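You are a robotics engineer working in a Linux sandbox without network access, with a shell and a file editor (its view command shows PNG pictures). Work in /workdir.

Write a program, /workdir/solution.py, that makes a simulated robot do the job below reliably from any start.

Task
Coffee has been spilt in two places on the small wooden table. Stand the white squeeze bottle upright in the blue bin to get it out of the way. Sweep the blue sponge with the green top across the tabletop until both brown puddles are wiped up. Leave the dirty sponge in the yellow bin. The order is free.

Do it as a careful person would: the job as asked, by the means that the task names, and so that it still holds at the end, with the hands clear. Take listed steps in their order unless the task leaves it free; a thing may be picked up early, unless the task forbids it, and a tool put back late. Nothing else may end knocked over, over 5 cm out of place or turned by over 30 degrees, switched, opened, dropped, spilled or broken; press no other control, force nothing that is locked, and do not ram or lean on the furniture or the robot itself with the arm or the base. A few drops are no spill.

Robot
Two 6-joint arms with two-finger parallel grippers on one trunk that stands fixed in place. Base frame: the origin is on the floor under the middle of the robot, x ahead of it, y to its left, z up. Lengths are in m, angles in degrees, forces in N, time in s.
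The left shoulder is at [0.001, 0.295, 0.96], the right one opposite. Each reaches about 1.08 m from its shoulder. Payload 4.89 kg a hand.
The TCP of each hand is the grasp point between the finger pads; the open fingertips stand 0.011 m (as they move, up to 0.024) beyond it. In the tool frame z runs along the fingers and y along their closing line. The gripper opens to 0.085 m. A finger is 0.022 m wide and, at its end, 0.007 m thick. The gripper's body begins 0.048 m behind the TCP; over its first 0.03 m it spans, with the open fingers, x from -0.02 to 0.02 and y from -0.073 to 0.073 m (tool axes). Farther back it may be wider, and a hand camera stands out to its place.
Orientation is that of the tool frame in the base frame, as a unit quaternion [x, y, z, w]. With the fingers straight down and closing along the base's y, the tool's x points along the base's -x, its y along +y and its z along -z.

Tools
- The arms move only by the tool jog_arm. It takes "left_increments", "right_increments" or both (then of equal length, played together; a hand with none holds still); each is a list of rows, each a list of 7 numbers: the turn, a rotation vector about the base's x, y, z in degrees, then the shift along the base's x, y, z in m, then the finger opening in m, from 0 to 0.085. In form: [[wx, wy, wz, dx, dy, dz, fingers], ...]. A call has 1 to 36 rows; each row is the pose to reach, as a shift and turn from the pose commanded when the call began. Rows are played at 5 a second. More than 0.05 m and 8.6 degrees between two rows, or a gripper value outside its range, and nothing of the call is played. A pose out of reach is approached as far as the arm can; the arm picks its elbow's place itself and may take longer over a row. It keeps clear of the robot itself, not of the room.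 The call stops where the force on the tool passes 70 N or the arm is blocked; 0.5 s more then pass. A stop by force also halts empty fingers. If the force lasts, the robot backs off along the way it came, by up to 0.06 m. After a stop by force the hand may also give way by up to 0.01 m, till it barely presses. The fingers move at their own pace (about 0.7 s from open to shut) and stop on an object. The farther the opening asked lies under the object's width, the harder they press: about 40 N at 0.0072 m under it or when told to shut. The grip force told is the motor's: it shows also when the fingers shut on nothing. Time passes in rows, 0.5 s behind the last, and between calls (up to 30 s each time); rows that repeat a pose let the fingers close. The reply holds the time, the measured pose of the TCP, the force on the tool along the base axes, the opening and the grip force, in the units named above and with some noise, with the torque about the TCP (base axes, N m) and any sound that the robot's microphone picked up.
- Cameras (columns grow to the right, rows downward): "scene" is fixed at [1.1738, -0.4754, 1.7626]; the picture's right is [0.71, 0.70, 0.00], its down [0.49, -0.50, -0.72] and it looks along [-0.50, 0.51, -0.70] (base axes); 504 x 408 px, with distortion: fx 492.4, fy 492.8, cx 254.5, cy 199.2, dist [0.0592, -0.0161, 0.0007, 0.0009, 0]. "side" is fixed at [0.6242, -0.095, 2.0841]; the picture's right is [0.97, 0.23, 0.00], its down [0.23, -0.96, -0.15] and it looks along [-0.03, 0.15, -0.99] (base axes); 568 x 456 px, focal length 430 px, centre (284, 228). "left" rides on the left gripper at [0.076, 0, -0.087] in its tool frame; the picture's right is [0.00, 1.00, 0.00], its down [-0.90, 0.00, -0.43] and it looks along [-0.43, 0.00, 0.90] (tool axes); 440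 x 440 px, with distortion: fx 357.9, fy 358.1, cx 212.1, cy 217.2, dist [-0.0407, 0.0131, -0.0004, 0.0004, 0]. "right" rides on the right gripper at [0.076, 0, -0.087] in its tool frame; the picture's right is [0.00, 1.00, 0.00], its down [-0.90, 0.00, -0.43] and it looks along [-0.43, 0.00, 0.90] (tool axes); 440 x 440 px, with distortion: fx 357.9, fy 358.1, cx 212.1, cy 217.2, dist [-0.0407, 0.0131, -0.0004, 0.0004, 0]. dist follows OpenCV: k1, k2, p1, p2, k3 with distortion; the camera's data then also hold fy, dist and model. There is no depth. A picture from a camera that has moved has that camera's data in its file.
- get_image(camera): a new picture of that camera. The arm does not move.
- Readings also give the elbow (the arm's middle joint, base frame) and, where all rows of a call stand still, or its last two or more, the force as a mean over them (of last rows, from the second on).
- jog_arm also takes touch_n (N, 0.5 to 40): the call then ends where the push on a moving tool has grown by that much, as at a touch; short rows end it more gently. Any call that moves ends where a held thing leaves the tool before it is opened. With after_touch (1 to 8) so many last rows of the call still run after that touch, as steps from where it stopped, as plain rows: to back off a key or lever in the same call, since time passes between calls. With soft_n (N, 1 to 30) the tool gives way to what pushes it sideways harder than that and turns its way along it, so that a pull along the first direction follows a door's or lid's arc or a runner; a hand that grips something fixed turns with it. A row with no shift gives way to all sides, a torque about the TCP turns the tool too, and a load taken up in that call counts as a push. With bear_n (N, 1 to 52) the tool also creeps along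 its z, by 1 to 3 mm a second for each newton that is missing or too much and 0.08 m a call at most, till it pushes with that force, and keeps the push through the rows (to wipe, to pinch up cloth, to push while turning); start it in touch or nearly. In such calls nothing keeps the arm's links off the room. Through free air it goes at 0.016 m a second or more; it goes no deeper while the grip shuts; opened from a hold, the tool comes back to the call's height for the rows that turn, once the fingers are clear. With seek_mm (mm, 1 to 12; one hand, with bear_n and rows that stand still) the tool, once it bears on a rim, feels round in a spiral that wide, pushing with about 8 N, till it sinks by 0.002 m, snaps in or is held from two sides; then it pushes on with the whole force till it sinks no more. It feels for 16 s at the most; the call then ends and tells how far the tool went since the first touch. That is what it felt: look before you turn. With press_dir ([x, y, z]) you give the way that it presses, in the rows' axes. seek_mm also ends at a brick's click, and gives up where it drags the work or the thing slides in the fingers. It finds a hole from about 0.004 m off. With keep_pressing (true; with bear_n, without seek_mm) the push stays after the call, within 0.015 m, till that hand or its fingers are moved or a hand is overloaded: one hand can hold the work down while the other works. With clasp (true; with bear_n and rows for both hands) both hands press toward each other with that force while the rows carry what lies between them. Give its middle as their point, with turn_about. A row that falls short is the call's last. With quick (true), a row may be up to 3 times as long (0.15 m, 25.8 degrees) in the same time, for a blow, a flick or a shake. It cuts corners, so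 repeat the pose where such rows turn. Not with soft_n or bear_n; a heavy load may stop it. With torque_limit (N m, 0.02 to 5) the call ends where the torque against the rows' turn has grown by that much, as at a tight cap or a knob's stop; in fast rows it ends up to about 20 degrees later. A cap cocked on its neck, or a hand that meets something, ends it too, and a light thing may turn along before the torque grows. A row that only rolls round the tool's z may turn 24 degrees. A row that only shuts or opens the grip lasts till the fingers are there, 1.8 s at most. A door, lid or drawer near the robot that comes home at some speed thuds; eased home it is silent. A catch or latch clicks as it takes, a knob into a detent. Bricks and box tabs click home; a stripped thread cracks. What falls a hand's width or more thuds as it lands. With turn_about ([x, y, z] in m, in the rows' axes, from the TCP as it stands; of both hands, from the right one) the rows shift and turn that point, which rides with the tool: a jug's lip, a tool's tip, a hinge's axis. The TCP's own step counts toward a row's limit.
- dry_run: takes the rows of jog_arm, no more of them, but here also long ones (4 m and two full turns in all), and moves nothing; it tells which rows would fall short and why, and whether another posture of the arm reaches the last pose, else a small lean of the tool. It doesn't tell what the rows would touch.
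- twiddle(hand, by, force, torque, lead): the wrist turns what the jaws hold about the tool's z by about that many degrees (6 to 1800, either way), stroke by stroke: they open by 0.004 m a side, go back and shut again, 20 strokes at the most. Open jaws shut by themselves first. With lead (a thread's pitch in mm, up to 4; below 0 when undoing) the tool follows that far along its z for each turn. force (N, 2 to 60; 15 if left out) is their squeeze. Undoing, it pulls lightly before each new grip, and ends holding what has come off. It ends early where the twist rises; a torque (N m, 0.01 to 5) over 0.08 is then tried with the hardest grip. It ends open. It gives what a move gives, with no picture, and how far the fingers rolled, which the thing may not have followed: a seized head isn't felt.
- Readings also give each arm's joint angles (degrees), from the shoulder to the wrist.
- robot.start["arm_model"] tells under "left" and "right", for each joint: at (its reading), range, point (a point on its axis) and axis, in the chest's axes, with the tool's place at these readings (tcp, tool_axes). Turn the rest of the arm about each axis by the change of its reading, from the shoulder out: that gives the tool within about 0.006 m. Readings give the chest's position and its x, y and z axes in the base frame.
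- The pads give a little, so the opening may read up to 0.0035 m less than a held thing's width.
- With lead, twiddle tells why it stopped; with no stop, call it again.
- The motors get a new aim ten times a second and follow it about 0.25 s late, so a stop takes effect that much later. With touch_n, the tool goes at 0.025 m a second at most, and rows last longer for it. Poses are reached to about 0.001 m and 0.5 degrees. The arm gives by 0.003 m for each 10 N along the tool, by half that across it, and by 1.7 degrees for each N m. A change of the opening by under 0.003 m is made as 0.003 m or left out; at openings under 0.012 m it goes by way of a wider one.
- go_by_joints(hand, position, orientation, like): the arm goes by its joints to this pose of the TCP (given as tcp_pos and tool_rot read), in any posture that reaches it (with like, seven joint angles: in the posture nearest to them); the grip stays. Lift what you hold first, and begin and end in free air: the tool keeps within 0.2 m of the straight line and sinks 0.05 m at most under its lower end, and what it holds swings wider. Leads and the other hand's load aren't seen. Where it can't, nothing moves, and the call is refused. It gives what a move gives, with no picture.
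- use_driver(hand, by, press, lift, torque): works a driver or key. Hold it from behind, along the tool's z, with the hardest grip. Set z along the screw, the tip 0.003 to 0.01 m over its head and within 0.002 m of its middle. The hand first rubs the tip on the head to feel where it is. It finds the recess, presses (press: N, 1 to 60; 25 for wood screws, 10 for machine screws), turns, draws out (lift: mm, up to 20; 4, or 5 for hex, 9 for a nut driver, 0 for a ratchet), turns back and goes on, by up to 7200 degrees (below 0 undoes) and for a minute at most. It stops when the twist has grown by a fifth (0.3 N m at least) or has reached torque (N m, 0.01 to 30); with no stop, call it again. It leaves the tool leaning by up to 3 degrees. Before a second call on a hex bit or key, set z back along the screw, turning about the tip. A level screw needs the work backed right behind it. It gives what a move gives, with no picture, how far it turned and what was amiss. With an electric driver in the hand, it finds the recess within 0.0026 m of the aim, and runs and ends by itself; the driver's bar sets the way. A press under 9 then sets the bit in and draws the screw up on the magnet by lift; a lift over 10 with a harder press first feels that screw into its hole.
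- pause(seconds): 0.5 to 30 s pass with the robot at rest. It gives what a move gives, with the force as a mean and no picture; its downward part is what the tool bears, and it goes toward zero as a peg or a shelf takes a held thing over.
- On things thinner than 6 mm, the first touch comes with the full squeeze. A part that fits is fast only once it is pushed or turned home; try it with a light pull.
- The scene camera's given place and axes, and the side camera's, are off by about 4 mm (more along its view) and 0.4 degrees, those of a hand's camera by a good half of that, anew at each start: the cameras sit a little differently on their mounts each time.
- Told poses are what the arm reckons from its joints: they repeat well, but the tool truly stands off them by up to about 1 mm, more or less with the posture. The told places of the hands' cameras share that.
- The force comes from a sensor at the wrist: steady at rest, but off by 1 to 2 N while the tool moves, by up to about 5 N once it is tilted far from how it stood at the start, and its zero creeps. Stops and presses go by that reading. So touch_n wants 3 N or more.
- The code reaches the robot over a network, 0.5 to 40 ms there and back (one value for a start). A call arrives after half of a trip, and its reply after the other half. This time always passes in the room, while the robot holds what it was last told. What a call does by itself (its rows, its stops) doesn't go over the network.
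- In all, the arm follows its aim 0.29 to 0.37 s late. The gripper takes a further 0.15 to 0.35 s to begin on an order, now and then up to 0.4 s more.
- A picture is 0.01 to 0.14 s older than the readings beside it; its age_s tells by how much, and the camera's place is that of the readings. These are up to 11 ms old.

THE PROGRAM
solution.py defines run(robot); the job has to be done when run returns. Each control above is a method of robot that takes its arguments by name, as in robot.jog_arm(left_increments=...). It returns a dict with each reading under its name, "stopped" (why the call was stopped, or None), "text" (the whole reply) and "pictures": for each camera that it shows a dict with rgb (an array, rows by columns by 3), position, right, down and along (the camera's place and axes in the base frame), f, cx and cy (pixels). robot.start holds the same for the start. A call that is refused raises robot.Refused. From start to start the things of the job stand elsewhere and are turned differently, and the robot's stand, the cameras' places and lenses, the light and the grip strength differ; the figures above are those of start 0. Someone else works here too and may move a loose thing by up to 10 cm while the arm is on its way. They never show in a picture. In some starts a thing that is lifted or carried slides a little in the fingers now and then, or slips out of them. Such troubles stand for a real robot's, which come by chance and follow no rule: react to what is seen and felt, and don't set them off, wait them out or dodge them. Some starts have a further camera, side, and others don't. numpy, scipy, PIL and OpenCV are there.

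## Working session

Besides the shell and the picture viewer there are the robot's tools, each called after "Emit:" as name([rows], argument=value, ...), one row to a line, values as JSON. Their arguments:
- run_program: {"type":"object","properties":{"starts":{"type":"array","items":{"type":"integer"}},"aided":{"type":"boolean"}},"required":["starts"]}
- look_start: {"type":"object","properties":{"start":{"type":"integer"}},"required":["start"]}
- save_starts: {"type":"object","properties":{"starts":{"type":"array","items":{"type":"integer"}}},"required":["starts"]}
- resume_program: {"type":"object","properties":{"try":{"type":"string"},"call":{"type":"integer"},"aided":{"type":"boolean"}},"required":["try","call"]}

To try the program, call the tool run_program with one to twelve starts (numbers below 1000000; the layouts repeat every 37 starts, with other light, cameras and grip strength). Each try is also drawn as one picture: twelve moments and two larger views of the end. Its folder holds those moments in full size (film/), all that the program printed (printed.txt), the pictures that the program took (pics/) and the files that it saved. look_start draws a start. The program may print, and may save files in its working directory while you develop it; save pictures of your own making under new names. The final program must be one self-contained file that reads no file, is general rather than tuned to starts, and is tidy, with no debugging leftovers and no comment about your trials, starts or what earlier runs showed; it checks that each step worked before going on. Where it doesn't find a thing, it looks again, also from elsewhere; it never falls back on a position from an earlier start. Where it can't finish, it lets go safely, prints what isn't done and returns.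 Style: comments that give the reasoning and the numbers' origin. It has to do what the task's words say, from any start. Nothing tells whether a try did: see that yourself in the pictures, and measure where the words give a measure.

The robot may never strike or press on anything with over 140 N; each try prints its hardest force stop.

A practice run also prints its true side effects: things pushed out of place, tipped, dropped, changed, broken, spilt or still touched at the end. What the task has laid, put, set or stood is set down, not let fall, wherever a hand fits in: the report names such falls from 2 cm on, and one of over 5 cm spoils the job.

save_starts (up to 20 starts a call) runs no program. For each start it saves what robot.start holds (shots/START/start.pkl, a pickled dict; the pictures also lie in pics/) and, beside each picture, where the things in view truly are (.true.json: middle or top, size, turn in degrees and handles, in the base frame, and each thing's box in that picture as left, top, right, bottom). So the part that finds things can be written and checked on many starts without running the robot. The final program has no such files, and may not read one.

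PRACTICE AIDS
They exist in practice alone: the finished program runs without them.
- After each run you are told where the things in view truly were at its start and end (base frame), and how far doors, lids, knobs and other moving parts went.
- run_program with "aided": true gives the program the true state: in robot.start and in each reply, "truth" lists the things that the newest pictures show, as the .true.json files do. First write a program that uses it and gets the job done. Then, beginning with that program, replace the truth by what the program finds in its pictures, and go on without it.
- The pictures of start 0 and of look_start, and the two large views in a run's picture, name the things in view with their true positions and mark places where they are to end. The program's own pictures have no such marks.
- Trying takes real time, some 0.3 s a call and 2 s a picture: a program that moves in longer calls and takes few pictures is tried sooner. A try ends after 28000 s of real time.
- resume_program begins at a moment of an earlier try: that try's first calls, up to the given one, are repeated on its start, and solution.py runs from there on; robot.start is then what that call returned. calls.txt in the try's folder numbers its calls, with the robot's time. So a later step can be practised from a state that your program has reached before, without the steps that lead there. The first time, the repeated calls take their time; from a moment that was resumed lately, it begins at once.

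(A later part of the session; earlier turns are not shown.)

View /workdir/dev/v.png

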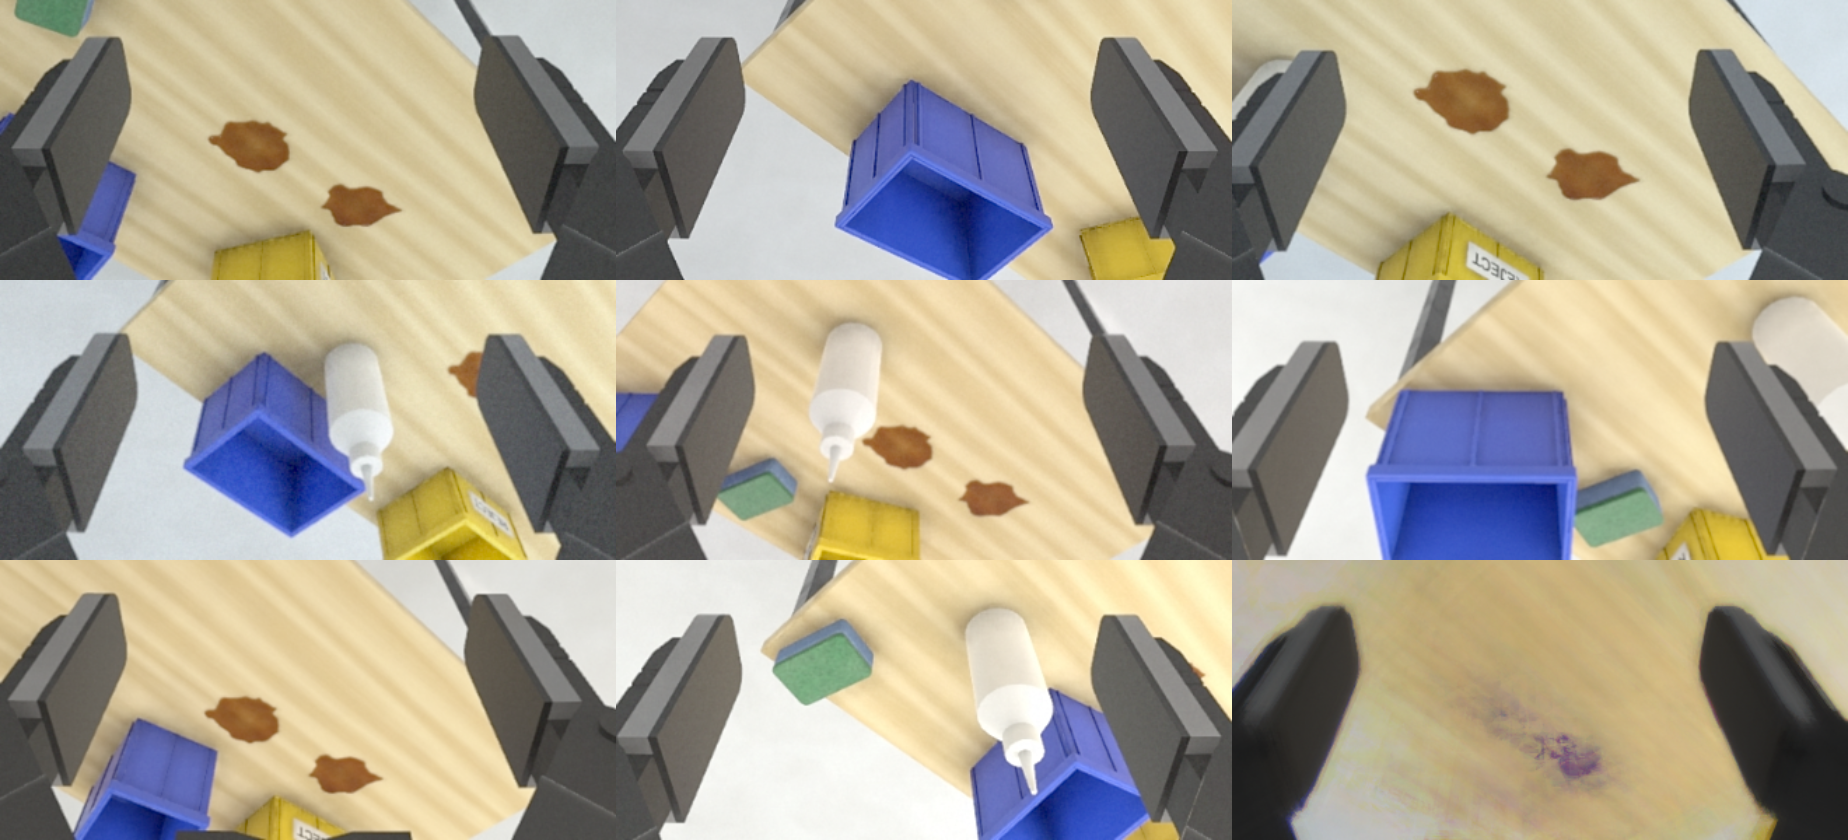

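```bash
cd /workdir && ls -la . dev runs && cat dev/a_head.py dev/b_geom.py
```

```text
.:
total 36
drwxr-xr-x  7 agent agent 4096 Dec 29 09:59 .
drwxr-xr-x 22 root  root  4096 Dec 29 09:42 ..
drwxr-xr-x  2 agent agent 4096 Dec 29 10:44 dev
drwxr-xr-x  2 agent agent 4096 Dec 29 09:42 pics
drwxr-xr-x 15 agent agent 4096 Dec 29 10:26 runs
drwxr-xr-x 39 agent agent 4096 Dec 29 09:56 shots
-rw-r--r--  1 agent agent 4873 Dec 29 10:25 solution.py
drwxr-xr-x  3 agent agent 4096 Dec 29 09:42 start0

dev:
total 16468
drwxr-xr-x 2 agent agent    4096 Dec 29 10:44 .
drwxr-xr-x 7 agent agent    4096 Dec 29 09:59 ..
-rw-r--r-- 1 agent agent    1649 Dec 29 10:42 a_head.py
-rw-r--r-- 1 agent agent   11425 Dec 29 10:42 b_geom.py
-rw-r--r-- 1 agent agent    2373 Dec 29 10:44 colors.py
-rw-r--r-- 1 agent agent    3390 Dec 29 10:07 core0.py
-rw-r--r-- 1 agent agent     915 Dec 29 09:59 e1.py
-rw-r--r-- 1 agent agent    1883 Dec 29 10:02 e2.py
-rw-r--r-- 1 agent agent    1105 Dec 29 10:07 e3.py
-rw-r--r-- 1 agent agent    1837 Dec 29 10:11 e4.py
-rw-r--r-- 1 agent agent    1465 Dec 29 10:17 e5.py
-rw-r--r-- 1 agent agent    1483 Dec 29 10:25 e6.py
-rw-r--r-- 1 agent agent 3184201 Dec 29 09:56 m0.png
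-rw-r--r-- 1 agent agent 3305158 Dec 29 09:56 m1.png
-rw-r--r-- 1 agent agent 3295344 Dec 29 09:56 m2.png
-rw-r--r-- 1 agent agent 5178041 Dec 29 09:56 m3.png
-rw-r--r-- 1 agent agent     642 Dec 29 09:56 mont.py
-rw-r--r-- 1 agent agent     384 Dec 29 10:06 sheet.py
-rw-r--r-- 1 agent agent    1979 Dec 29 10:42 study1.py
-rw-r--r-- 1 agent agent     786 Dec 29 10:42 truth.py
-rw-r--r-- 1 agent agent 1812676 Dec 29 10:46 v.png
-rw-r--r-- 1 agent agent    1848 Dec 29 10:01 vis0.py

runs:
total 60
drwxr-xr-x 15 agent agent 4096 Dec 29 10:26 .
drwxr-xr-x  7 agent agent 4096 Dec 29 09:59 ..
drwxr-xr-x  4 agent agent 4096 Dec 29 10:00 003_start0
drwxr-xr-x  4 agent agent 4096 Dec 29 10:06 004_start0
drwxr-xr-x  4 agent agent 4096 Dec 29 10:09 005_start0
drwxr-xr-x  4 agent agent 4096 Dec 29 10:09 005_start5
drwxr-xr-x  4 agent agent 4096 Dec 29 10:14 006_start0
drwxr-xr-x  4 agent agent 4096 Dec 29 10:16 006_start5
drwxr-xr-x  4 agent agent 4096 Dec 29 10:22 007_start0
drwxr-xr-x  4 agent agent 4096 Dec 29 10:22 007_start13
drwxr-xr-x  4 agent agent 4096 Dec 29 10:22 007_start21
drwxr-xr-x  4 agent agent 4096 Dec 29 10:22 007_start4
drwxr-xr-x  4 agent agent 4096 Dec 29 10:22 007_start7
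drwxr-xr-x  4 agent agent 4096 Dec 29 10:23 007_start9
drwxr-xr-x  4 agent agent 4096 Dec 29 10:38 008_start7
"""Stand the bottle in the blue bin, wipe up both puddles, leave the sponge in the yellow bin.

Things are found by fitting their known shapes to colour evidence in the pictures.  Every move is
checked beforehand against the arm's reach and a solid model of hand, arm and things, because the
bins stand at the edge of the reach and are hardly wider than the hand.

Units are m, N and degrees.  A hand pose is (x, y, z, heading, lean, roll): heading is where the
camera side of the upright hand faces, lean tips the fingers toward the heading (camera on top)
or, if negative, away from it (camera below), and roll turns the hand about the heading.
"""
import itertools

import cv2
import numpy as np
from scipy.spatial.transform import Rotation

# Sizes of the furniture and the things, measured in rectified close-ups.
TABLE_Z = 0.9
TABLE_SIZE = np.array([0.8, 0.55])
BIN_SIZE = {"blue": np.array([0.17, 0.12, 0.11]), "yellow": np.array([0.16, 0.14, 0.09])}
BIN_WALL = 0.0045                  # walls and floor
BIN_LIP = 0.003                    # the rim and the ribs stand out by this much
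SPONGE_SIZE = np.array([0.094, 0.064, 0.032])
# (height, radius) along the bottle: body, shoulder, cap, nozzle.
BOTTLE_PROFILE = [(0.0, 0.031), (0.004, 0.034), (0.118, 0.034), (0.143, 0.016), (0.164, 0.016),
                  (0.164, 0.0055), (0.2, 0.002)]
BOTTLE_RADIUS = 0.034
BOTTLE_SHOULDER = 0.145            # fingers must keep the body's full width clear up to here

OPEN = 0.085
UP = np.array([0.0, 0.0, 1.0])
HANDS = ("left", "right")


class Trouble(Exception):
    """A step did not work out; the caller looks again and decides what is next."""


# ------------------------------------------------------------------------------------ geometry

def unit(v):
    return v / np.maximum(np.linalg.norm(v, axis=-1, keepdims=True), 1e-12)


def wrap(angle, period=360.0):
    return (angle + period / 2) % period - period / 2


def level(azimuth):
    """Level unit vector(s) at this azimuth."""
    a = np.radians(azimuth)
    return np.stack([np.cos(a), np.sin(a), np.zeros_like(a)], -1)


def azimuth_of(v):
    return np.degrees(np.arctan2(v[..., 1], v[..., 0]))


def grid(*axes):
    """All combinations of the axes' values, one per row."""
    return np.stack(np.meshgrid(*axes, indexing="ij"), -1).reshape(-1, len(axes)).astype(float)


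def tool_axes(pose):
    """Rotation matrices of hand poses; their columns are the tool's x, y and z."""
    pose = np.asarray(pose, float)
    ahead = level(pose[..., 3])
    lean, roll = np.radians(pose[..., 4:5]), np.radians(pose[..., 5:6])
    up = UP * np.cos(roll) + np.cross(ahead, UP) * np.sin(roll)
    x = ahead * np.cos(lean) + up * np.sin(lean)
    z = ahead * np.sin(lean) - up * np.cos(lean)
    return np.stack([x, np.cross(z, x), z], -1)


def pose_of(position, axes, near):
    """The pose with these tool axes whose angles lie nearest to those of the pose `near`."""
    pose = np.concatenate([position, near[3:]]).astype(float)
    for _ in range(6):                             # Newton steps on the three angles
        now = tool_axes(pose)
        miss = Rotation.from_matrix(axes @ now.T).as_rotvec(degrees=True)
        turns = np.stack([UP, now[:, 1], level(pose[3])], 1)
        pose[3:] += np.linalg.lstsq(turns, miss, rcond=1e-2)[0]
    return pose


def shifted(pose, shift):
    """Pose(s) moved by a vector, not turned."""
    shift = np.asarray(shift, float)
    return pose + np.concatenate([shift, np.zeros_like(shift)], -1)


def sample(path, step=0.006, turn=2.5):
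    """Poses along straight legs between the path's poses, without the first one."""
    legs = []
    for a, b in zip(path[:-1], path[1:]):
        n = max(np.linalg.norm((b - a)[:3]) / step, np.abs((b - a)[3:]).sum() / turn, 1)
        legs.append(np.linspace(a, b, int(np.ceil(n - 1e-6)) + 1)[1:])
    return np.concatenate(legs)


def box_skin(low, high, gap=0.009):
    """Points on a box's surface; the gap is under a bin wall's thickness plus two margins."""
    points = grid(*[np.linspace(a, b, int(np.ceil((b - a) / gap)) + 1) for a, b in zip(low, high)])
    return points[(np.isclose(points, low) | np.isclose(points, high)).any(1)]


def balls(points, radius=0.0):
    return np.column_stack([points, np.broadcast_to(radius, len(points))])


def corner_distance(*excess):
    """Signed distance from a solid, given how far a point lies beyond each of its face pairs."""
    outside = np.sqrt(sum(np.maximum(e, 0) ** 2 for e in excess))
    return outside + np.minimum(np.maximum.reduce(excess), 0)


def fingertip(opening):
    """How far the tips stand beyond the TCP: the linkage swings them forward as it shuts."""
    return np.interp(opening, [0, 0.036, 0.05, 0.062, 0.075, OPEN],
                     [0.0245, 0.023, 0.021, 0.0186, 0.0148, 0.011])


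def hand_balls(opening):
    """The hand as rows (x, y, z, radius) in the tool frame, after pictures from the other hand."""
    tip, half = fingertip(opening), opening / 2
    knuckle = np.array([0, half + 0.031, tip - 0.046])
    top = np.array([0, 0.068, np.interp(opening, [0, 0.055, OPEN], [-0.066, -0.079, -0.089])])
    root = np.array([0, half + 0.011, tip - 0.042])
    finger = [box_skin([-0.011, half, tip - 0.038], [0.011, half + 0.007, tip], 0.011),
              box_skin([-0.008, half + 0.007, tip - 0.038], [0.008, half + 0.013, tip - 0.007],
                       0.016)]
    for a, b, width in ((root, knuckle, 0.014), (knuckle, top, 0.014),
                        (top, np.array([0, 0.035, -0.1]), 0.014),
                        (root, np.array([0, 0.02, -0.07]), 0.02)):
        line = np.linspace(a, b, int(np.linalg.norm(b - a) / 0.009) + 2)
        finger += [line + [x, 0, 0] for x in np.linspace(-width, width, 4)]
    finger = np.concatenate(finger)
    rigid = [box_skin([-0.02, -0.02, -0.1], [0.02, 0.02, -0.048], 0.013),        # palm
             box_skin([-0.056, -0.016, -0.122], [-0.034, 0.016, -0.082], 0.011)]  # box at the back
    ring = 0.038 * level(np.arange(0, 360, 20.0))
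    rigid += [ring - [0, 0, depth] for depth in (0.099, 0.112)]
    camera = [[0.081, y, -0.098, 0.019] for y in (-0.006, 0.006)] + [[0.053, 0, -0.113, 0.012]]
    flange = [[0, 0, -depth, 0.04] for depth in np.arange(0.13, 0.22, 0.02)]
    return np.concatenate([balls(np.concatenate([finger, finger * [1, -1, 1]] + rigid)),
                           camera, flange])


class Arm:
    """Closed-form kinematics, with the link lengths taken from the robot's own model."""

    def __init__(self, start, hand):
        model = start["arm_model"][hand]
        point, axis = np.array(model["point"]), np.array(model["axis"])
        self.side = 1.0 if hand == "left" else -1.0    # the arms mirror each other
        self.base = point[0] + start["chest position"]
        self.upper = np.linalg.norm(np.cross(point[3] - point[1], axis[1]))
        self.fore = np.linalg.norm(np.cross(point[4] - point[3], axis[1]))
        self.inset = abs((point[1] - point[0]) @ axis[1])
        self.offset = abs((point[6] - point[0]) @ axis[1])
        self.wrist = abs((point[6] - point[4]) @ axis[5])
        self.tool = abs((model["tcp"] - point[5]) @ axis[6])
        # Keep 3 degrees off the stops, and away from the straight elbow and the straight wrist,
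        # where a joint would have to race to follow the tool.
        self.low, self.high = (np.array(model["range"])[[0, 1, 3, 4, 5, 6]] + [3, -3]).T
        self.low[2], self.low[4], self.high[4] = 10, 20, 160

    def solve(self, poses):
        """Joint angles (elbow up, wrist ahead, as at the start) and the links as balls."""
        axes = tool_axes(poses)
        x, z = axes[..., 0], axes[..., 2]
        centre = poses[:, :3] - self.tool * z - self.base
        radius = np.maximum(np.hypot(centre[:, 0], centre[:, 1]), self.offset)
        pan = azimuth_of(centre) + self.side * np.degrees(np.arcsin(self.offset / radius))
        out, across = level(pan), level(pan + 90)
        link = unit(np.cross(z, across))
        end = centre - self.wrist * link
        reach, height = (end * out).sum(1), end[:, 2]
        bend = np.arccos(np.clip((reach ** 2 + height ** 2 - self.upper ** 2 - self.fore ** 2)
                                 / (2 * self.upper * self.fore), -1, 1))
        lift = np.arctan2(reach, height) - np.arctan2(self.fore * np.sin(bend),
                                                      self.upper + self.fore * np.cos(bend))
        pitch = lift + bend + np.arctan2(link[:, 2], (link * out).sum(1))
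        yaw = np.pi / 2 + self.side * np.arcsin(np.clip((z * across).sum(1), -1, 1))
        spin = self.side * np.arctan2((np.cross(link, x) * z).sum(1), -(link * x).sum(1))
        joints = np.column_stack([-self.side * pan, np.degrees([lift, bend, pitch, yaw, spin]).T])

        inward = -self.side * across
        elbow = self.upper * (out * np.sin(lift)[:, None] + UP * np.cos(lift)[:, None])
        tubes = [(self.inset * inward, elbow + self.inset * inward, 0.062, 7),
                 (elbow + 0.16 * inward, elbow, 0.068, 4),
                 (elbow, end - self.offset * inward, 0.048, 11),
                 (end - (self.offset + 0.02) * inward, end, 0.046, 6),
                 (end - 0.025 * link, centre, 0.046, 5),
                 (centre - 0.025 * z, centre + 0.02 * z, 0.046, 2)]
        points = np.concatenate([np.linspace(a, b, n, axis=1) for a, b, _, n in tubes], 1)
        radii = np.concatenate([[r] * n for _, _, r, n in tubes])
        return joints, points + self.base, radii

    def within(self, joints):
        return ((joints >= self.low) & (joints <= self.high)).all(1)

    def reaches(self, poses):
        return self.within(self.solve(poses)[0])

    def unwound(self, poses):
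        """The same poses, with headings counted the way the wrist has to turn to get there."""
        poses = np.array(poses, float)
        joints = self.solve(poses)[0]
        natural = 180 + self.side * (joints[:, 5] - joints[:, 0])
        poses[:, 3] = natural + wrap(poses[:, 3] - natural)
        return poses


class Thing:
    """A solid with a place (x, y, z, yaw, pitch) and a signed distance."""

    def __init__(self, place):
        self.place = np.array(place, float)
        self.at = self.place[:3]
        self.yaw, self.pitch = self.place[3:]
        self.axes = Rotation.from_euler("ZY", self.place[3:], degrees=True).as_matrix()

    def local(self, points):
        """Coordinates in the thing's own frame, as three arrays."""
        inner = (points.reshape(-1, 3) - self.at).astype(np.float32)
        return (self.axes.T.astype(np.float32) @ inner.T).reshape((3,) + points.shape[:-1])

    def world(self, points):
        return self.at + np.asarray(points) @ self.axes.T


class Bin(Thing):
    """Placed by the middle of its foot, x along its length."""

    def __init__(self, place, size):
        super().__init__(place)
        self.size = size
        self.inner = size[:2] / 2 - BIN_WALL
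        self.rim = TABLE_Z + size[2]

    def room(self, points):
        """How far points lie inside the walls, seen from above."""
        x, y, _ = self.local(points)
        return np.minimum(self.inner[0] - np.abs(x), self.inner[1] - np.abs(y))

    def distance(self, points):
        x, y, z = self.local(points)
        length, width, height = self.size.tolist()
        x, y = np.abs(x) - length / 2, np.abs(y) - width / 2
        hollow = np.minimum(-np.maximum(x, y) - BIN_WALL, z - BIN_WALL)
        block = corner_distance(x - BIN_LIP, y - BIN_LIP, z - height)
        return np.where(hollow > 0, np.hypot(hollow, np.maximum(z - height, 0)), block)


class Sponge(Thing):
    """Placed by its middle, x along its length."""

    def distance(self, points):
        return corner_distance(*[np.abs(c) - s / 2
                                 for c, s in zip(self.local(points), SPONGE_SIZE.tolist())])

    def skin(self):
        return balls(self.world(box_skin(-SPONGE_SIZE / 2, SPONGE_SIZE / 2, 0.011)))


class Bottle(Thing):
    """Placed by the middle of its foot, z toward the nozzle; a pitch of 90 is lying."""

    def distance(self, points):
        x, y, z = self.local(points)
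        r = np.hypot(x, y)
        return np.minimum.reduce([corner_distance(r - radius, z - top, -z) for radius, top in
                                  ((BOTTLE_RADIUS, BOTTLE_SHOULDER), (0.016, 0.164), (0.005, 0.2))])

    def skin(self):
        ring = BOTTLE_RADIUS * level(np.arange(0, 360, 15.0))
        foot = np.concatenate([ring, ring * 0.7, ring[::2] * 0.35, ring + [0, 0, 0.012]])
        core = np.outer(np.arange(0.034, 0.12, 0.01), UP)
        return np.concatenate([balls(self.world(foot)), balls(self.world(core), BOTTLE_RADIUS)])


def in_hand(skin, pose):
    """A thing's balls in the frame of the hand that grips it at this pose."""
    return balls((skin[:, :3] - pose[:3]) @ tool_axes(pose), skin[:, 3])


def carried(part, poses):
    """World points of balls that are fixed to the hand, for each pose."""
    return poses[:, None, :3] + part[:, :3] @ tool_axes(poses).transpose(0, 2, 1)
```

```bash
cd /workdir && cat dev/core0.py dev/vis0.py dev/truth.py dev/sheet.py dev/study1.py; cat dev/colors.py
```

```text
import numpy as np, cv2, pickle
from scipy.spatial.transform import Rotation as Rot
UP=np.array([0,0,1.])
def unit(v): return v/np.linalg.norm(v,axis=-1,keepdims=True)
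def tool_axes(heading,lean):
    """heading: azimuth (deg) of tool x when upright; lean: fingers tip towards heading (camera goes up)"""
    h,l=np.radians(heading),np.radians(lean)
    f=np.array([np.cos(h),np.sin(h),0.])
    z=f*np.sin(l)-UP*np.cos(l); x=f*np.cos(l)+UP*np.sin(l)
    return np.stack([x,np.cross(z,x),z],1)
class Kin:
    def __init__(s,start,hand):
        m=start['arm_model'][hand]; P=np.array(m['point']); A=np.array(m['axis'])
        s.side=1. if hand=='left' else -1.
        s.base=P[0]+np.array(start['chest position'])
        n=A[1]
        fl=lambda v: np.linalg.norm(v-n*(v@n))
        s.upper=fl(P[3]-P[1]); s.fore=fl(P[4]-P[3]); s.off=abs((P[6]-P[0])@n); s.wrist=fl(P[6]-P[4]) 
        s.wrist=abs((P[6]-P[4])@A[5]); s.tool=abs((np.array(m['tcp'])-P[5])@A[6])
        s.range=np.array(m['range'])[[0,1,3,4,5,6]]
    def ik(s,p,R):
        z=R[...,2]; W=p-s.tool*z-s.base
        r=np.hypot(W[...,0],W[...,1])
        az=np.arctan2(W[...,1],W[...,0])+s.side*np.arcsin(np.clip(s.off/r,-1,1))
        u=np.stack([np.cos(az),np.sin(az),0*az],-1); n=np.cross(UP,u)
        a=unit(np.cross(z,n))
        W1=W-s.wrist*a
        h=(W1*u).sum(-1); v=W1[...,2]; d=np.hypot(h,v)
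        c=(d*d-s.upper**2-s.fore**2)/(2*s.upper*s.fore)
        q3=np.arccos(np.clip(c,-1,1))
        q2=np.arctan2(h,v)-np.arctan2(s.fore*np.sin(q3),s.upper+s.fore*np.cos(q3))
        q4=q2+q3+np.arctan2(a[...,2],(a*u).sum(-1))
        q5=np.pi/2+s.side*np.arcsin((z*n).sum(-1))
        x=R[...,0]
        q6=-s.side*np.arctan2((np.cross(-a,x)*z).sum(-1),(-a*x).sum(-1))
        return np.degrees(np.stack([-s.side*az,q2,q3,q4,q5,q6],-1)),s.upper+s.fore-d
class Dev:
    def __init__(s,robot):
        s.r=robot; s.last=robot.start; s.grip={'left':.085,'right':.085}
        s.kin={h:Kin(robot.start,h) for h in('left','right')}; s.log=[]; s.cmd={h:s.pose(h) for h in s.kin}
    def pose(s,h): return np.array(s.last[h+'_tcp_pos']),Rot.from_quat(s.last[h+'_tool_rot']).as_matrix()
    def jog(s,h,rows,**k):
        s.last=s.r.jog_arm(**{h+'_increments':[[float(x) for x in r] for r in rows]},**k); L=s.last
        p,R=s.pose(h); c=s.cmd[h]; r=np.array(rows[-1])
        s.cmd[h]=(p,R) if L['stopped'] else (c[0]+r[3:6],Rot.from_rotvec(r[:3],degrees=True).as_matrix()@c[1])
        print('t',L['t'],h,'pos',L[h+'_tcp_pos'],'F',L[h+'_ft_force'],'T',L[h+'_wrist_torque'],'w',L[h+'_gripper_width'],'gf',L[h+'_grip_force'],'stop',L['stopped'])
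        s.log.append({k:v for k,v in L.items()})
        return L
    def goto(s,h,p,R=None,grip=None,step=.04,turn=7.,hold=0,**k):
        if grip is not None: s.grip[h]=grip
        while True:
            p0,R0=s.cmd[h]; R=R0 if R is None else R
            w=Rot.from_matrix(R@R0.T).as_rotvec(degrees=True); d=np.array(p)-p0
            n=int(max(1,np.ceil(np.linalg.norm(d)/step),np.ceil(np.linalg.norm(w)/turn)))
            rows=[[*(w*i/n),*(d*i/n),s.grip[h]] for i in range(1,n+1)]; rows+=[rows[-1]]*hold
            L=s.jog(h,rows[:36],**k)
            if len(rows)<=36 or L['stopped']: return L
    def pic(s,cam,name=None):
        L=s.r.get_image(camera=cam); s.log.append(L)
        return L['pictures'][cam]
    def save(s): pickle.dump(s.log,open('log.pkl','wb'))
import numpy as np, cv2, json, pickle
def project(c,P):
    d=np.asarray(P)-np.asarray(c['position']); Z=d@np.asarray(c['along']); x=d@np.asarray(c['right'])/Z; y=d@np.asarray(c['down'])/Z
    k1,k2,p1,p2,k3=c.get('dist',[0]*5); r=x*x+y*y; g=1+k1*r+k2*r*r+k3*r**3
    return np.stack([c['f']*(x*g+2*p1*x*y+p2*(r+2*x*x))+c['cx'],c.get('fy',c['f'])*(y*g+p1*(r+2*y*y)+2*p2*x*y)+c['cy']],-1)
def load(f):
    c=json.load(open(f+'.json')); c['rgb']=cv2.imread(f+'.png')[:,:,::-1].copy(); return c
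def rect(c,o,a,b,ra,rb,res=0.0004,grid=0.01,gam=1.):
    A=np.arange(ra[0],ra[1],res); B=np.arange(rb[1],rb[0],-res)
    P=np.array(o)+A[None,:,None]*np.array(a)+B[:,None,None]*np.array(b)
    uv=project(c,P).astype(np.float32)
    im=cv2.remap(c['rgb'][:,:,::-1].copy(),uv[...,0],uv[...,1],cv2.INTER_CUBIC)
    im=(255*(im/255.)**gam).astype(np.uint8)
    ov=im.copy()
    if grid:
      for k in range(int(np.ceil(ra[0]/grid)),int(ra[1]/grid)+1):
        x=int((k*grid-ra[0])/res); cv2.line(ov,(x,0),(x,len(B)),(0,0,255) if k%5==0 else (0,200,0),1)
        if k%2==0: cv2.putText(im,str(round(k*grid*1000)),(x-10,12),0,.4,(255,0,0),1); cv2.putText(ov,str(round(k*grid*1000)),(x-10,12),0,.4,(255,0,0),1)
      for k in range(int(np.ceil(rb[0]/grid)),int(rb[1]/grid)+1):
        y=int((rb[1]-k*grid)/res); cv2.line(ov,(0,y),(len(A),y),(0,0,255) if k%5==0 else (0,200,0),1)
        if k%2==0: cv2.putText(im,str(round(k*grid*1000)),(0,y+4),0,.4,(255,0,0),1); cv2.putText(ov,str(round(k*grid*1000)),(0,y+4),0,.4,(255,0,0),1)
    return cv2.addWeighted(im,.65,ov,.35,0)
def tile(ims,n,f):
    h=max(i.shape[0] for i in ims); w=max(i.shape[1] for i in ims)
    ims=[cv2.copyMakeBorder(i,0,h-i.shape[0],0,w-i.shape[1],0) for i in ims]
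    while len(ims)%n: ims.append(ims[0]*0)
    cv2.imwrite(f,np.vstack([np.hstack(ims[k:k+n]) for k in range(0,len(ims),n)]))
import json,glob,pickle,numpy as np
def truth(i,root='/workdir/shots'):
    th={}
    for f in glob.glob(f'{root}/{i}/pics/*.true.json'):
        for t in json.load(open(f))['things']: th[t['name']]=t
    return conv(th.values())
def conv(things):
    o={}
    for t in things:
        c=t['centre']
        if t['name']=='sponge':
            k=np.array(t['corners']); e=[k[1]-k[0],k[2]-k[1]]; e=max(e,key=lambda v:np.hypot(*v[:2]))
            o['sponge']=np.array([c[0],c[1],c[2],np.degrees(np.arctan2(e[1],e[0])),0])
        else:
            n={'squeeze bottle':'bottle','parts bin':'blue','reject cell bin':'yellow'}[t['name']]
            o[n]=np.array([c[0],c[1],0.9,t['yaw'],t['tilt']])
    return o
def start(i): return pickle.load(open(f'/workdir/shots/{i}/start.pkl','rb'))
import sys,glob; sys.path.insert(0,'/workdir/dev')
from vis0 import *
fs=[f for p in sys.argv[2:] for f in sorted(glob.glob(p))]
ims=[]
for f in fs:
    im=cv2.imread(f); im=cv2.resize(im,(440,int(440*im.shape[0]/im.shape[1])),interpolation=cv2.INTER_AREA); cv2.putText(im,f.split('/')[-1][:-4],(5,20),0,.6,(0,0,255),2); ims.append(im)
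tile(ims,int(sys.argv[1]),'/workdir/dev/v.png')
import sys,time; sys.path.insert(0,'/workdir/dev')
exec(open('/workdir/dev/a_head.py').read()+open('/workdir/dev/b_geom.py').read())
from truth import *
H=hand_balls(0.067); H0=hand_balls(0.04); print(len(H))
def best(arm,Y,L0,off,rolls,margin=0.004):
    g=np.array([-off,0,0.0235,0,L0,0.]); sk=in_hand(Sponge([0,0,0,0,0]).skin(),g); c=in_hand(np.zeros((1,4)),g)
    az=azimuth_of(Y.at-arm.base)
    C=grid(np.arange(-.032,.033,.008),np.arange(-.032,.033,.008),az+np.arange(-50,51,10),L0+np.arange(-20,11,5),rolls)
    P=np.column_stack([np.zeros((len(C),3)),C[:,2:]])
    cen=carried(c,P)[:,0]
    P[:,:3]=Y.world(np.column_stack([C[:,:2],0*C[:,0]]))-cen+UP*(BIN_WALL+0.016)
    low=carried(sk[:,:],P)[...,2].min(1)-(TABLE_Z+BIN_WALL)
    for fall in np.arange(0,.06,.004):
        Q=shifted(P,UP*fall)[low+fall>-0.002]
        Q=Q[arm.reaches(Q)]
        Q=Q[Y.room(carried(sk[::3],Q)).min(1)>0.003]
        if not len(Q): continue
        d=(Y.distance(carried(H,Q))-H[:,3]).min(1); Q=Q[d>margin]; d=d[d>margin]
        for q in Q[np.argsort(-d)][:60]:
            for back in (0,15,30,45):
                rise=Y.rim+0.008-carried(sk,q[None])[...,2].min()
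                top=shifted(q,rise*(UP-np.tan(np.radians(back))*level(az)))
                S=sample([q,top,shifted(top,-.1*level(az))])
                if arm.reaches(S).all() and (Y.distance(carried(H,S))-H[:,3]).min()>margin and Y.distance(carried(sk,S[1:])).min()>0.002:
                    return round(fall*1000),int(wrap(q[3]-az)),int(q[4]),int(q[5]),back
    return None
for i in range(37):
    s=start(i); T=truth(i); Y=Bin(T['yellow'],BIN_SIZE['yellow'])
    arms=[Arm(s,h) for h in HANDS]; a=min(arms,key=lambda a:np.linalg.norm(a.base-Y.at)); t=time.time()
    print(i,round(np.linalg.norm((a.base-Y.at)[:2]),3),int(wrap(Y.yaw-azimuth_of(Y.at-a.base),180)),[best(a,Y,L,o,r) for L,o,r in ((35,.019,[0]),(45,.019,[0]),(45,.019,[-20,-10,0,10,20]),(45,.03,[-20,-10,0,10,20]))],round(time.time()-t),flush=True)
import sys; sys.path.insert(0,'/workdir/dev')
exec(open('/workdir/dev/a_head.py').read()+open('/workdir/dev/b_geom.py').read())
from truth import *; from vis0 import project,tile
def hull(c,P,er=3):
    m=np.zeros(c['rgb'].shape[:2],np.uint8)
    if (((P-c['position'])@c['along'])<.05).any(): return m>0
    uv=project(c,P)
    if np.abs(uv).max()>1500: return m>0
    cv2.fillConvexPoly(m,cv2.convexHull(uv.astype(np.int32)),1)
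    return (cv2.erode(m,np.ones((2*er+1,)*2,np.uint8)) if er>0 else cv2.dilate(m,np.ones((-2*er+1,)*2,np.uint8)))>0
W=900; img={k:np.full((W,W,3),0,np.uint8) for k in (0,1)}
for i in range(37):
    s=start(i); T=truth(i)
    for n,c in s['pictures'].items():
        rgb=cv2.GaussianBlur(c['rgb'].astype(np.float32),(0,0),.7)
        l=np.log(rgb+6); f=np.stack([l[...,0]-l[...,1],l[...,1]-l[...,2]],-1)
        grey=(np.abs(f[...,0])<.2)&(np.abs(f[...,1])<.17)&(rgb.min(2)>90)&(rgb.max(2)<250)
        g=np.median(f[grey],0)
        M={}
        for b in('blue','yellow'):
            sz=BIN_SIZE[b]; M[b]=hull(c,Thing(T[b]).world(grid([-.5,.5],[-.5,.5],[0,1])*sz),4)
        M['sponge']=hull(c,Thing(T['sponge']).world(grid([-.5,.5],[-.5,.5],[-.5,.5])*SPONGE_SIZE),2)
        M['bottle']=hull(c,Thing(T['bottle']).world(np.concatenate([.034*level(np.arange(0,360,30.))+[0,0,z] for z in(0,.118)])),3)
        mid=np.array([T[k][:3] for k in T]); mid[:,2]=.9
        M['wood']=hull(c,mid,2)&~(cv2.dilate(sum(M.values()).astype(np.uint8),np.ones((19,19)))>0)
        M['grey']=grey
        col={'blue':(255,80,80),'yellow':(0,255,255),'sponge':(0,255,0),'bottle':(255,255,255),'wood':(60,120,220),'grey':(110,110,110)}
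        for k in ('grey','wood','blue','yellow','sponge','bottle'):
            m=M[k]&(rgb.max(2)>55); v=f[m]
            if not len(v): continue
            v=v[np.random.randint(0,len(v),250)]
            for j,vv in enumerate((v,v-g)):
                x=np.clip((vv[:,0]*250+W/2).astype(int),0,W-1); y=np.clip((-vv[:,1]*170+W*.62).astype(int),0,W-1)
                img[j][y,x]=col[k]
for im in img.values():
    for a in np.arange(-1.5,1.6,.5): cv2.putText(im,str(a),(int(a*250+W/2),W-8),0,.5,(0,0,255)); im[::6,int(a*250+W/2)]=(0,0,200)
    for a in np.arange(-1.5,3.1,.5): cv2.putText(im,str(a),(2,int(-a*170+W*.62)),0,.5,(0,0,255)); im[int(-a*170+W*.62),::6]=(0,0,200)
tile(list(img.values()),2,'/workdir/dev/v.png')
```

```bash
cd /workdir && python3 dev/sheet.py 4 'shots/0/pics/*.png' 'shots/17/pics/*.png' 'shots/25/pics/*.png' 'shots/28/pics/*.png'; cat dev/e6.py; cat shots/0/pics/*scene.true.json | head -80; ls runs/008_start7 runs/008_start7/pics
```

```text
def run(robot):
    d=Dev(robot)
    import io,contextlib
    def tr(n='sponge'):
        d.pic('side'); T=[t for t in d.log[-1]['truth'] if n in t['name']][0]
        return T
    def g(*a,**k):
        with contextlib.redirect_stdout(io.StringIO()): return d.goto(*a,**k)
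    g('left',[0.7,0.3,1.2],tool_axes(90,0))
    g('left',[0.99,0.125,1.09],tool_axes(0,45)); d.pic('left')
    g('left',[0.5,0.5,1.25],tool_axes(90,0))
    g('right',[0.6,-0.3,1.2],tool_axes(90,0))
    g('right',[0.8,-0.08,1.13],tool_axes(45,25)); d.pic('right')
    R=tool_axes(85,40); z=R[:,2]; f=np.array([np.cos(np.radians(85)),np.sin(np.radians(85)),0])
    s=np.array([0.651,-0.169,0.933])-0.015*f
    g('right',s-.1*z+[0,0,.05],R)
    g('right',s-.08*z,R); d.pic('right')
    g('right',s,R,step=.01,hold=3)
    for w in (.07,.05,.04,.034):
        L=g('right',s,R,grip=w,hold=4); print(w,L['right_gripper_width'],L['right_grip_force'],L['right_ft_force'])
    d.pic('right')
    for dz in (.02,.008,.006,.004,.002,0,-.002,-.004,.02):
        L=g('right',s+[0,0,dz],R,hold=5); print(dz,L['right_tcp_pos'],L['right_ft_force'],L['right_grip_force'])
    print(tr()); d.pic('right')
    for k in range(10):
        L=g('right',s+[-.05*(k%2),0.1*(k%2),.06],R,hold=6,step=.02); t=tr()
        print(L['t'],L['stopped'],(np.array(t['centre'])-L['right_tcp_pos']).round(3),t['top_z']-t['centre'][2],L['right_gripper_width'],L['right_grip_force'])
        if L['stopped']: break
    d.pic('right')
    d.save()
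{"time_s": 0.0, "things": [{"name": "squeeze bottle", "centre": [0.41, -0.023, 1.0], "size": [0.068, 0.068, 0.2], "yaw": 88.0, "tilt": 0, "foot_top_z": [0.9, 1.1], "box": [138, 141, 174, 216]}, {"name": "parts bin", "centre": [0.793, -0.181, 0.955], "size": [0.17, 0.12, 0.11], "yaw": 54.0, "tilt": 0, "foot_top_z": [0.9, 1.01], "box": [161, 283, 271, 389]}, {"name": "sponge", "centre": [0.517, -0.108, 0.916], "corners": [[0.546, -0.153, 0.917], [0.57, -0.098, 0.903], [0.488, -0.063, 0.903], [0.464, -0.118, 0.903]], "top_z": 0.932, "box": [138, 223, 177, 268]}, {"name": "reject cell bin", "centre": [0.997, 0.101, 0.945], "size": [0.16, 0.14, 0.09], "yaw": -161.0, "tilt": 0, "foot_top_z": [0.9, 0.99], "box": [342, 256, 458, 373]}]}runs/008_start7:
calls.txt
film
film.png
log.pkl
pics
printed.txt
solution.py

runs/008_start7/pics:
000_left.json
000_left.png
000_right.json
000_right.png
000_scene.json
000_scene.png
000_side.json
000_side.png
004_left.json
004_left.png
009_right.json
009_right.png
013_right.json
013_right.png
021_right.json
021_right.png
034_side.json
034_side.png
035_right.json
035_right.png
037_side.json
037_side.png
040_side.json
040_side.png
042_side.json
042_side.png
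045_side.json
045_side.png
047_side.json
047_side.png
050_side.json
050_side.png
052_side.json
052_side.png
055_side.json
055_side.png
057_side.json
057_side.png
060_side.json
060_side.png
061_right.json
061_right.png
```

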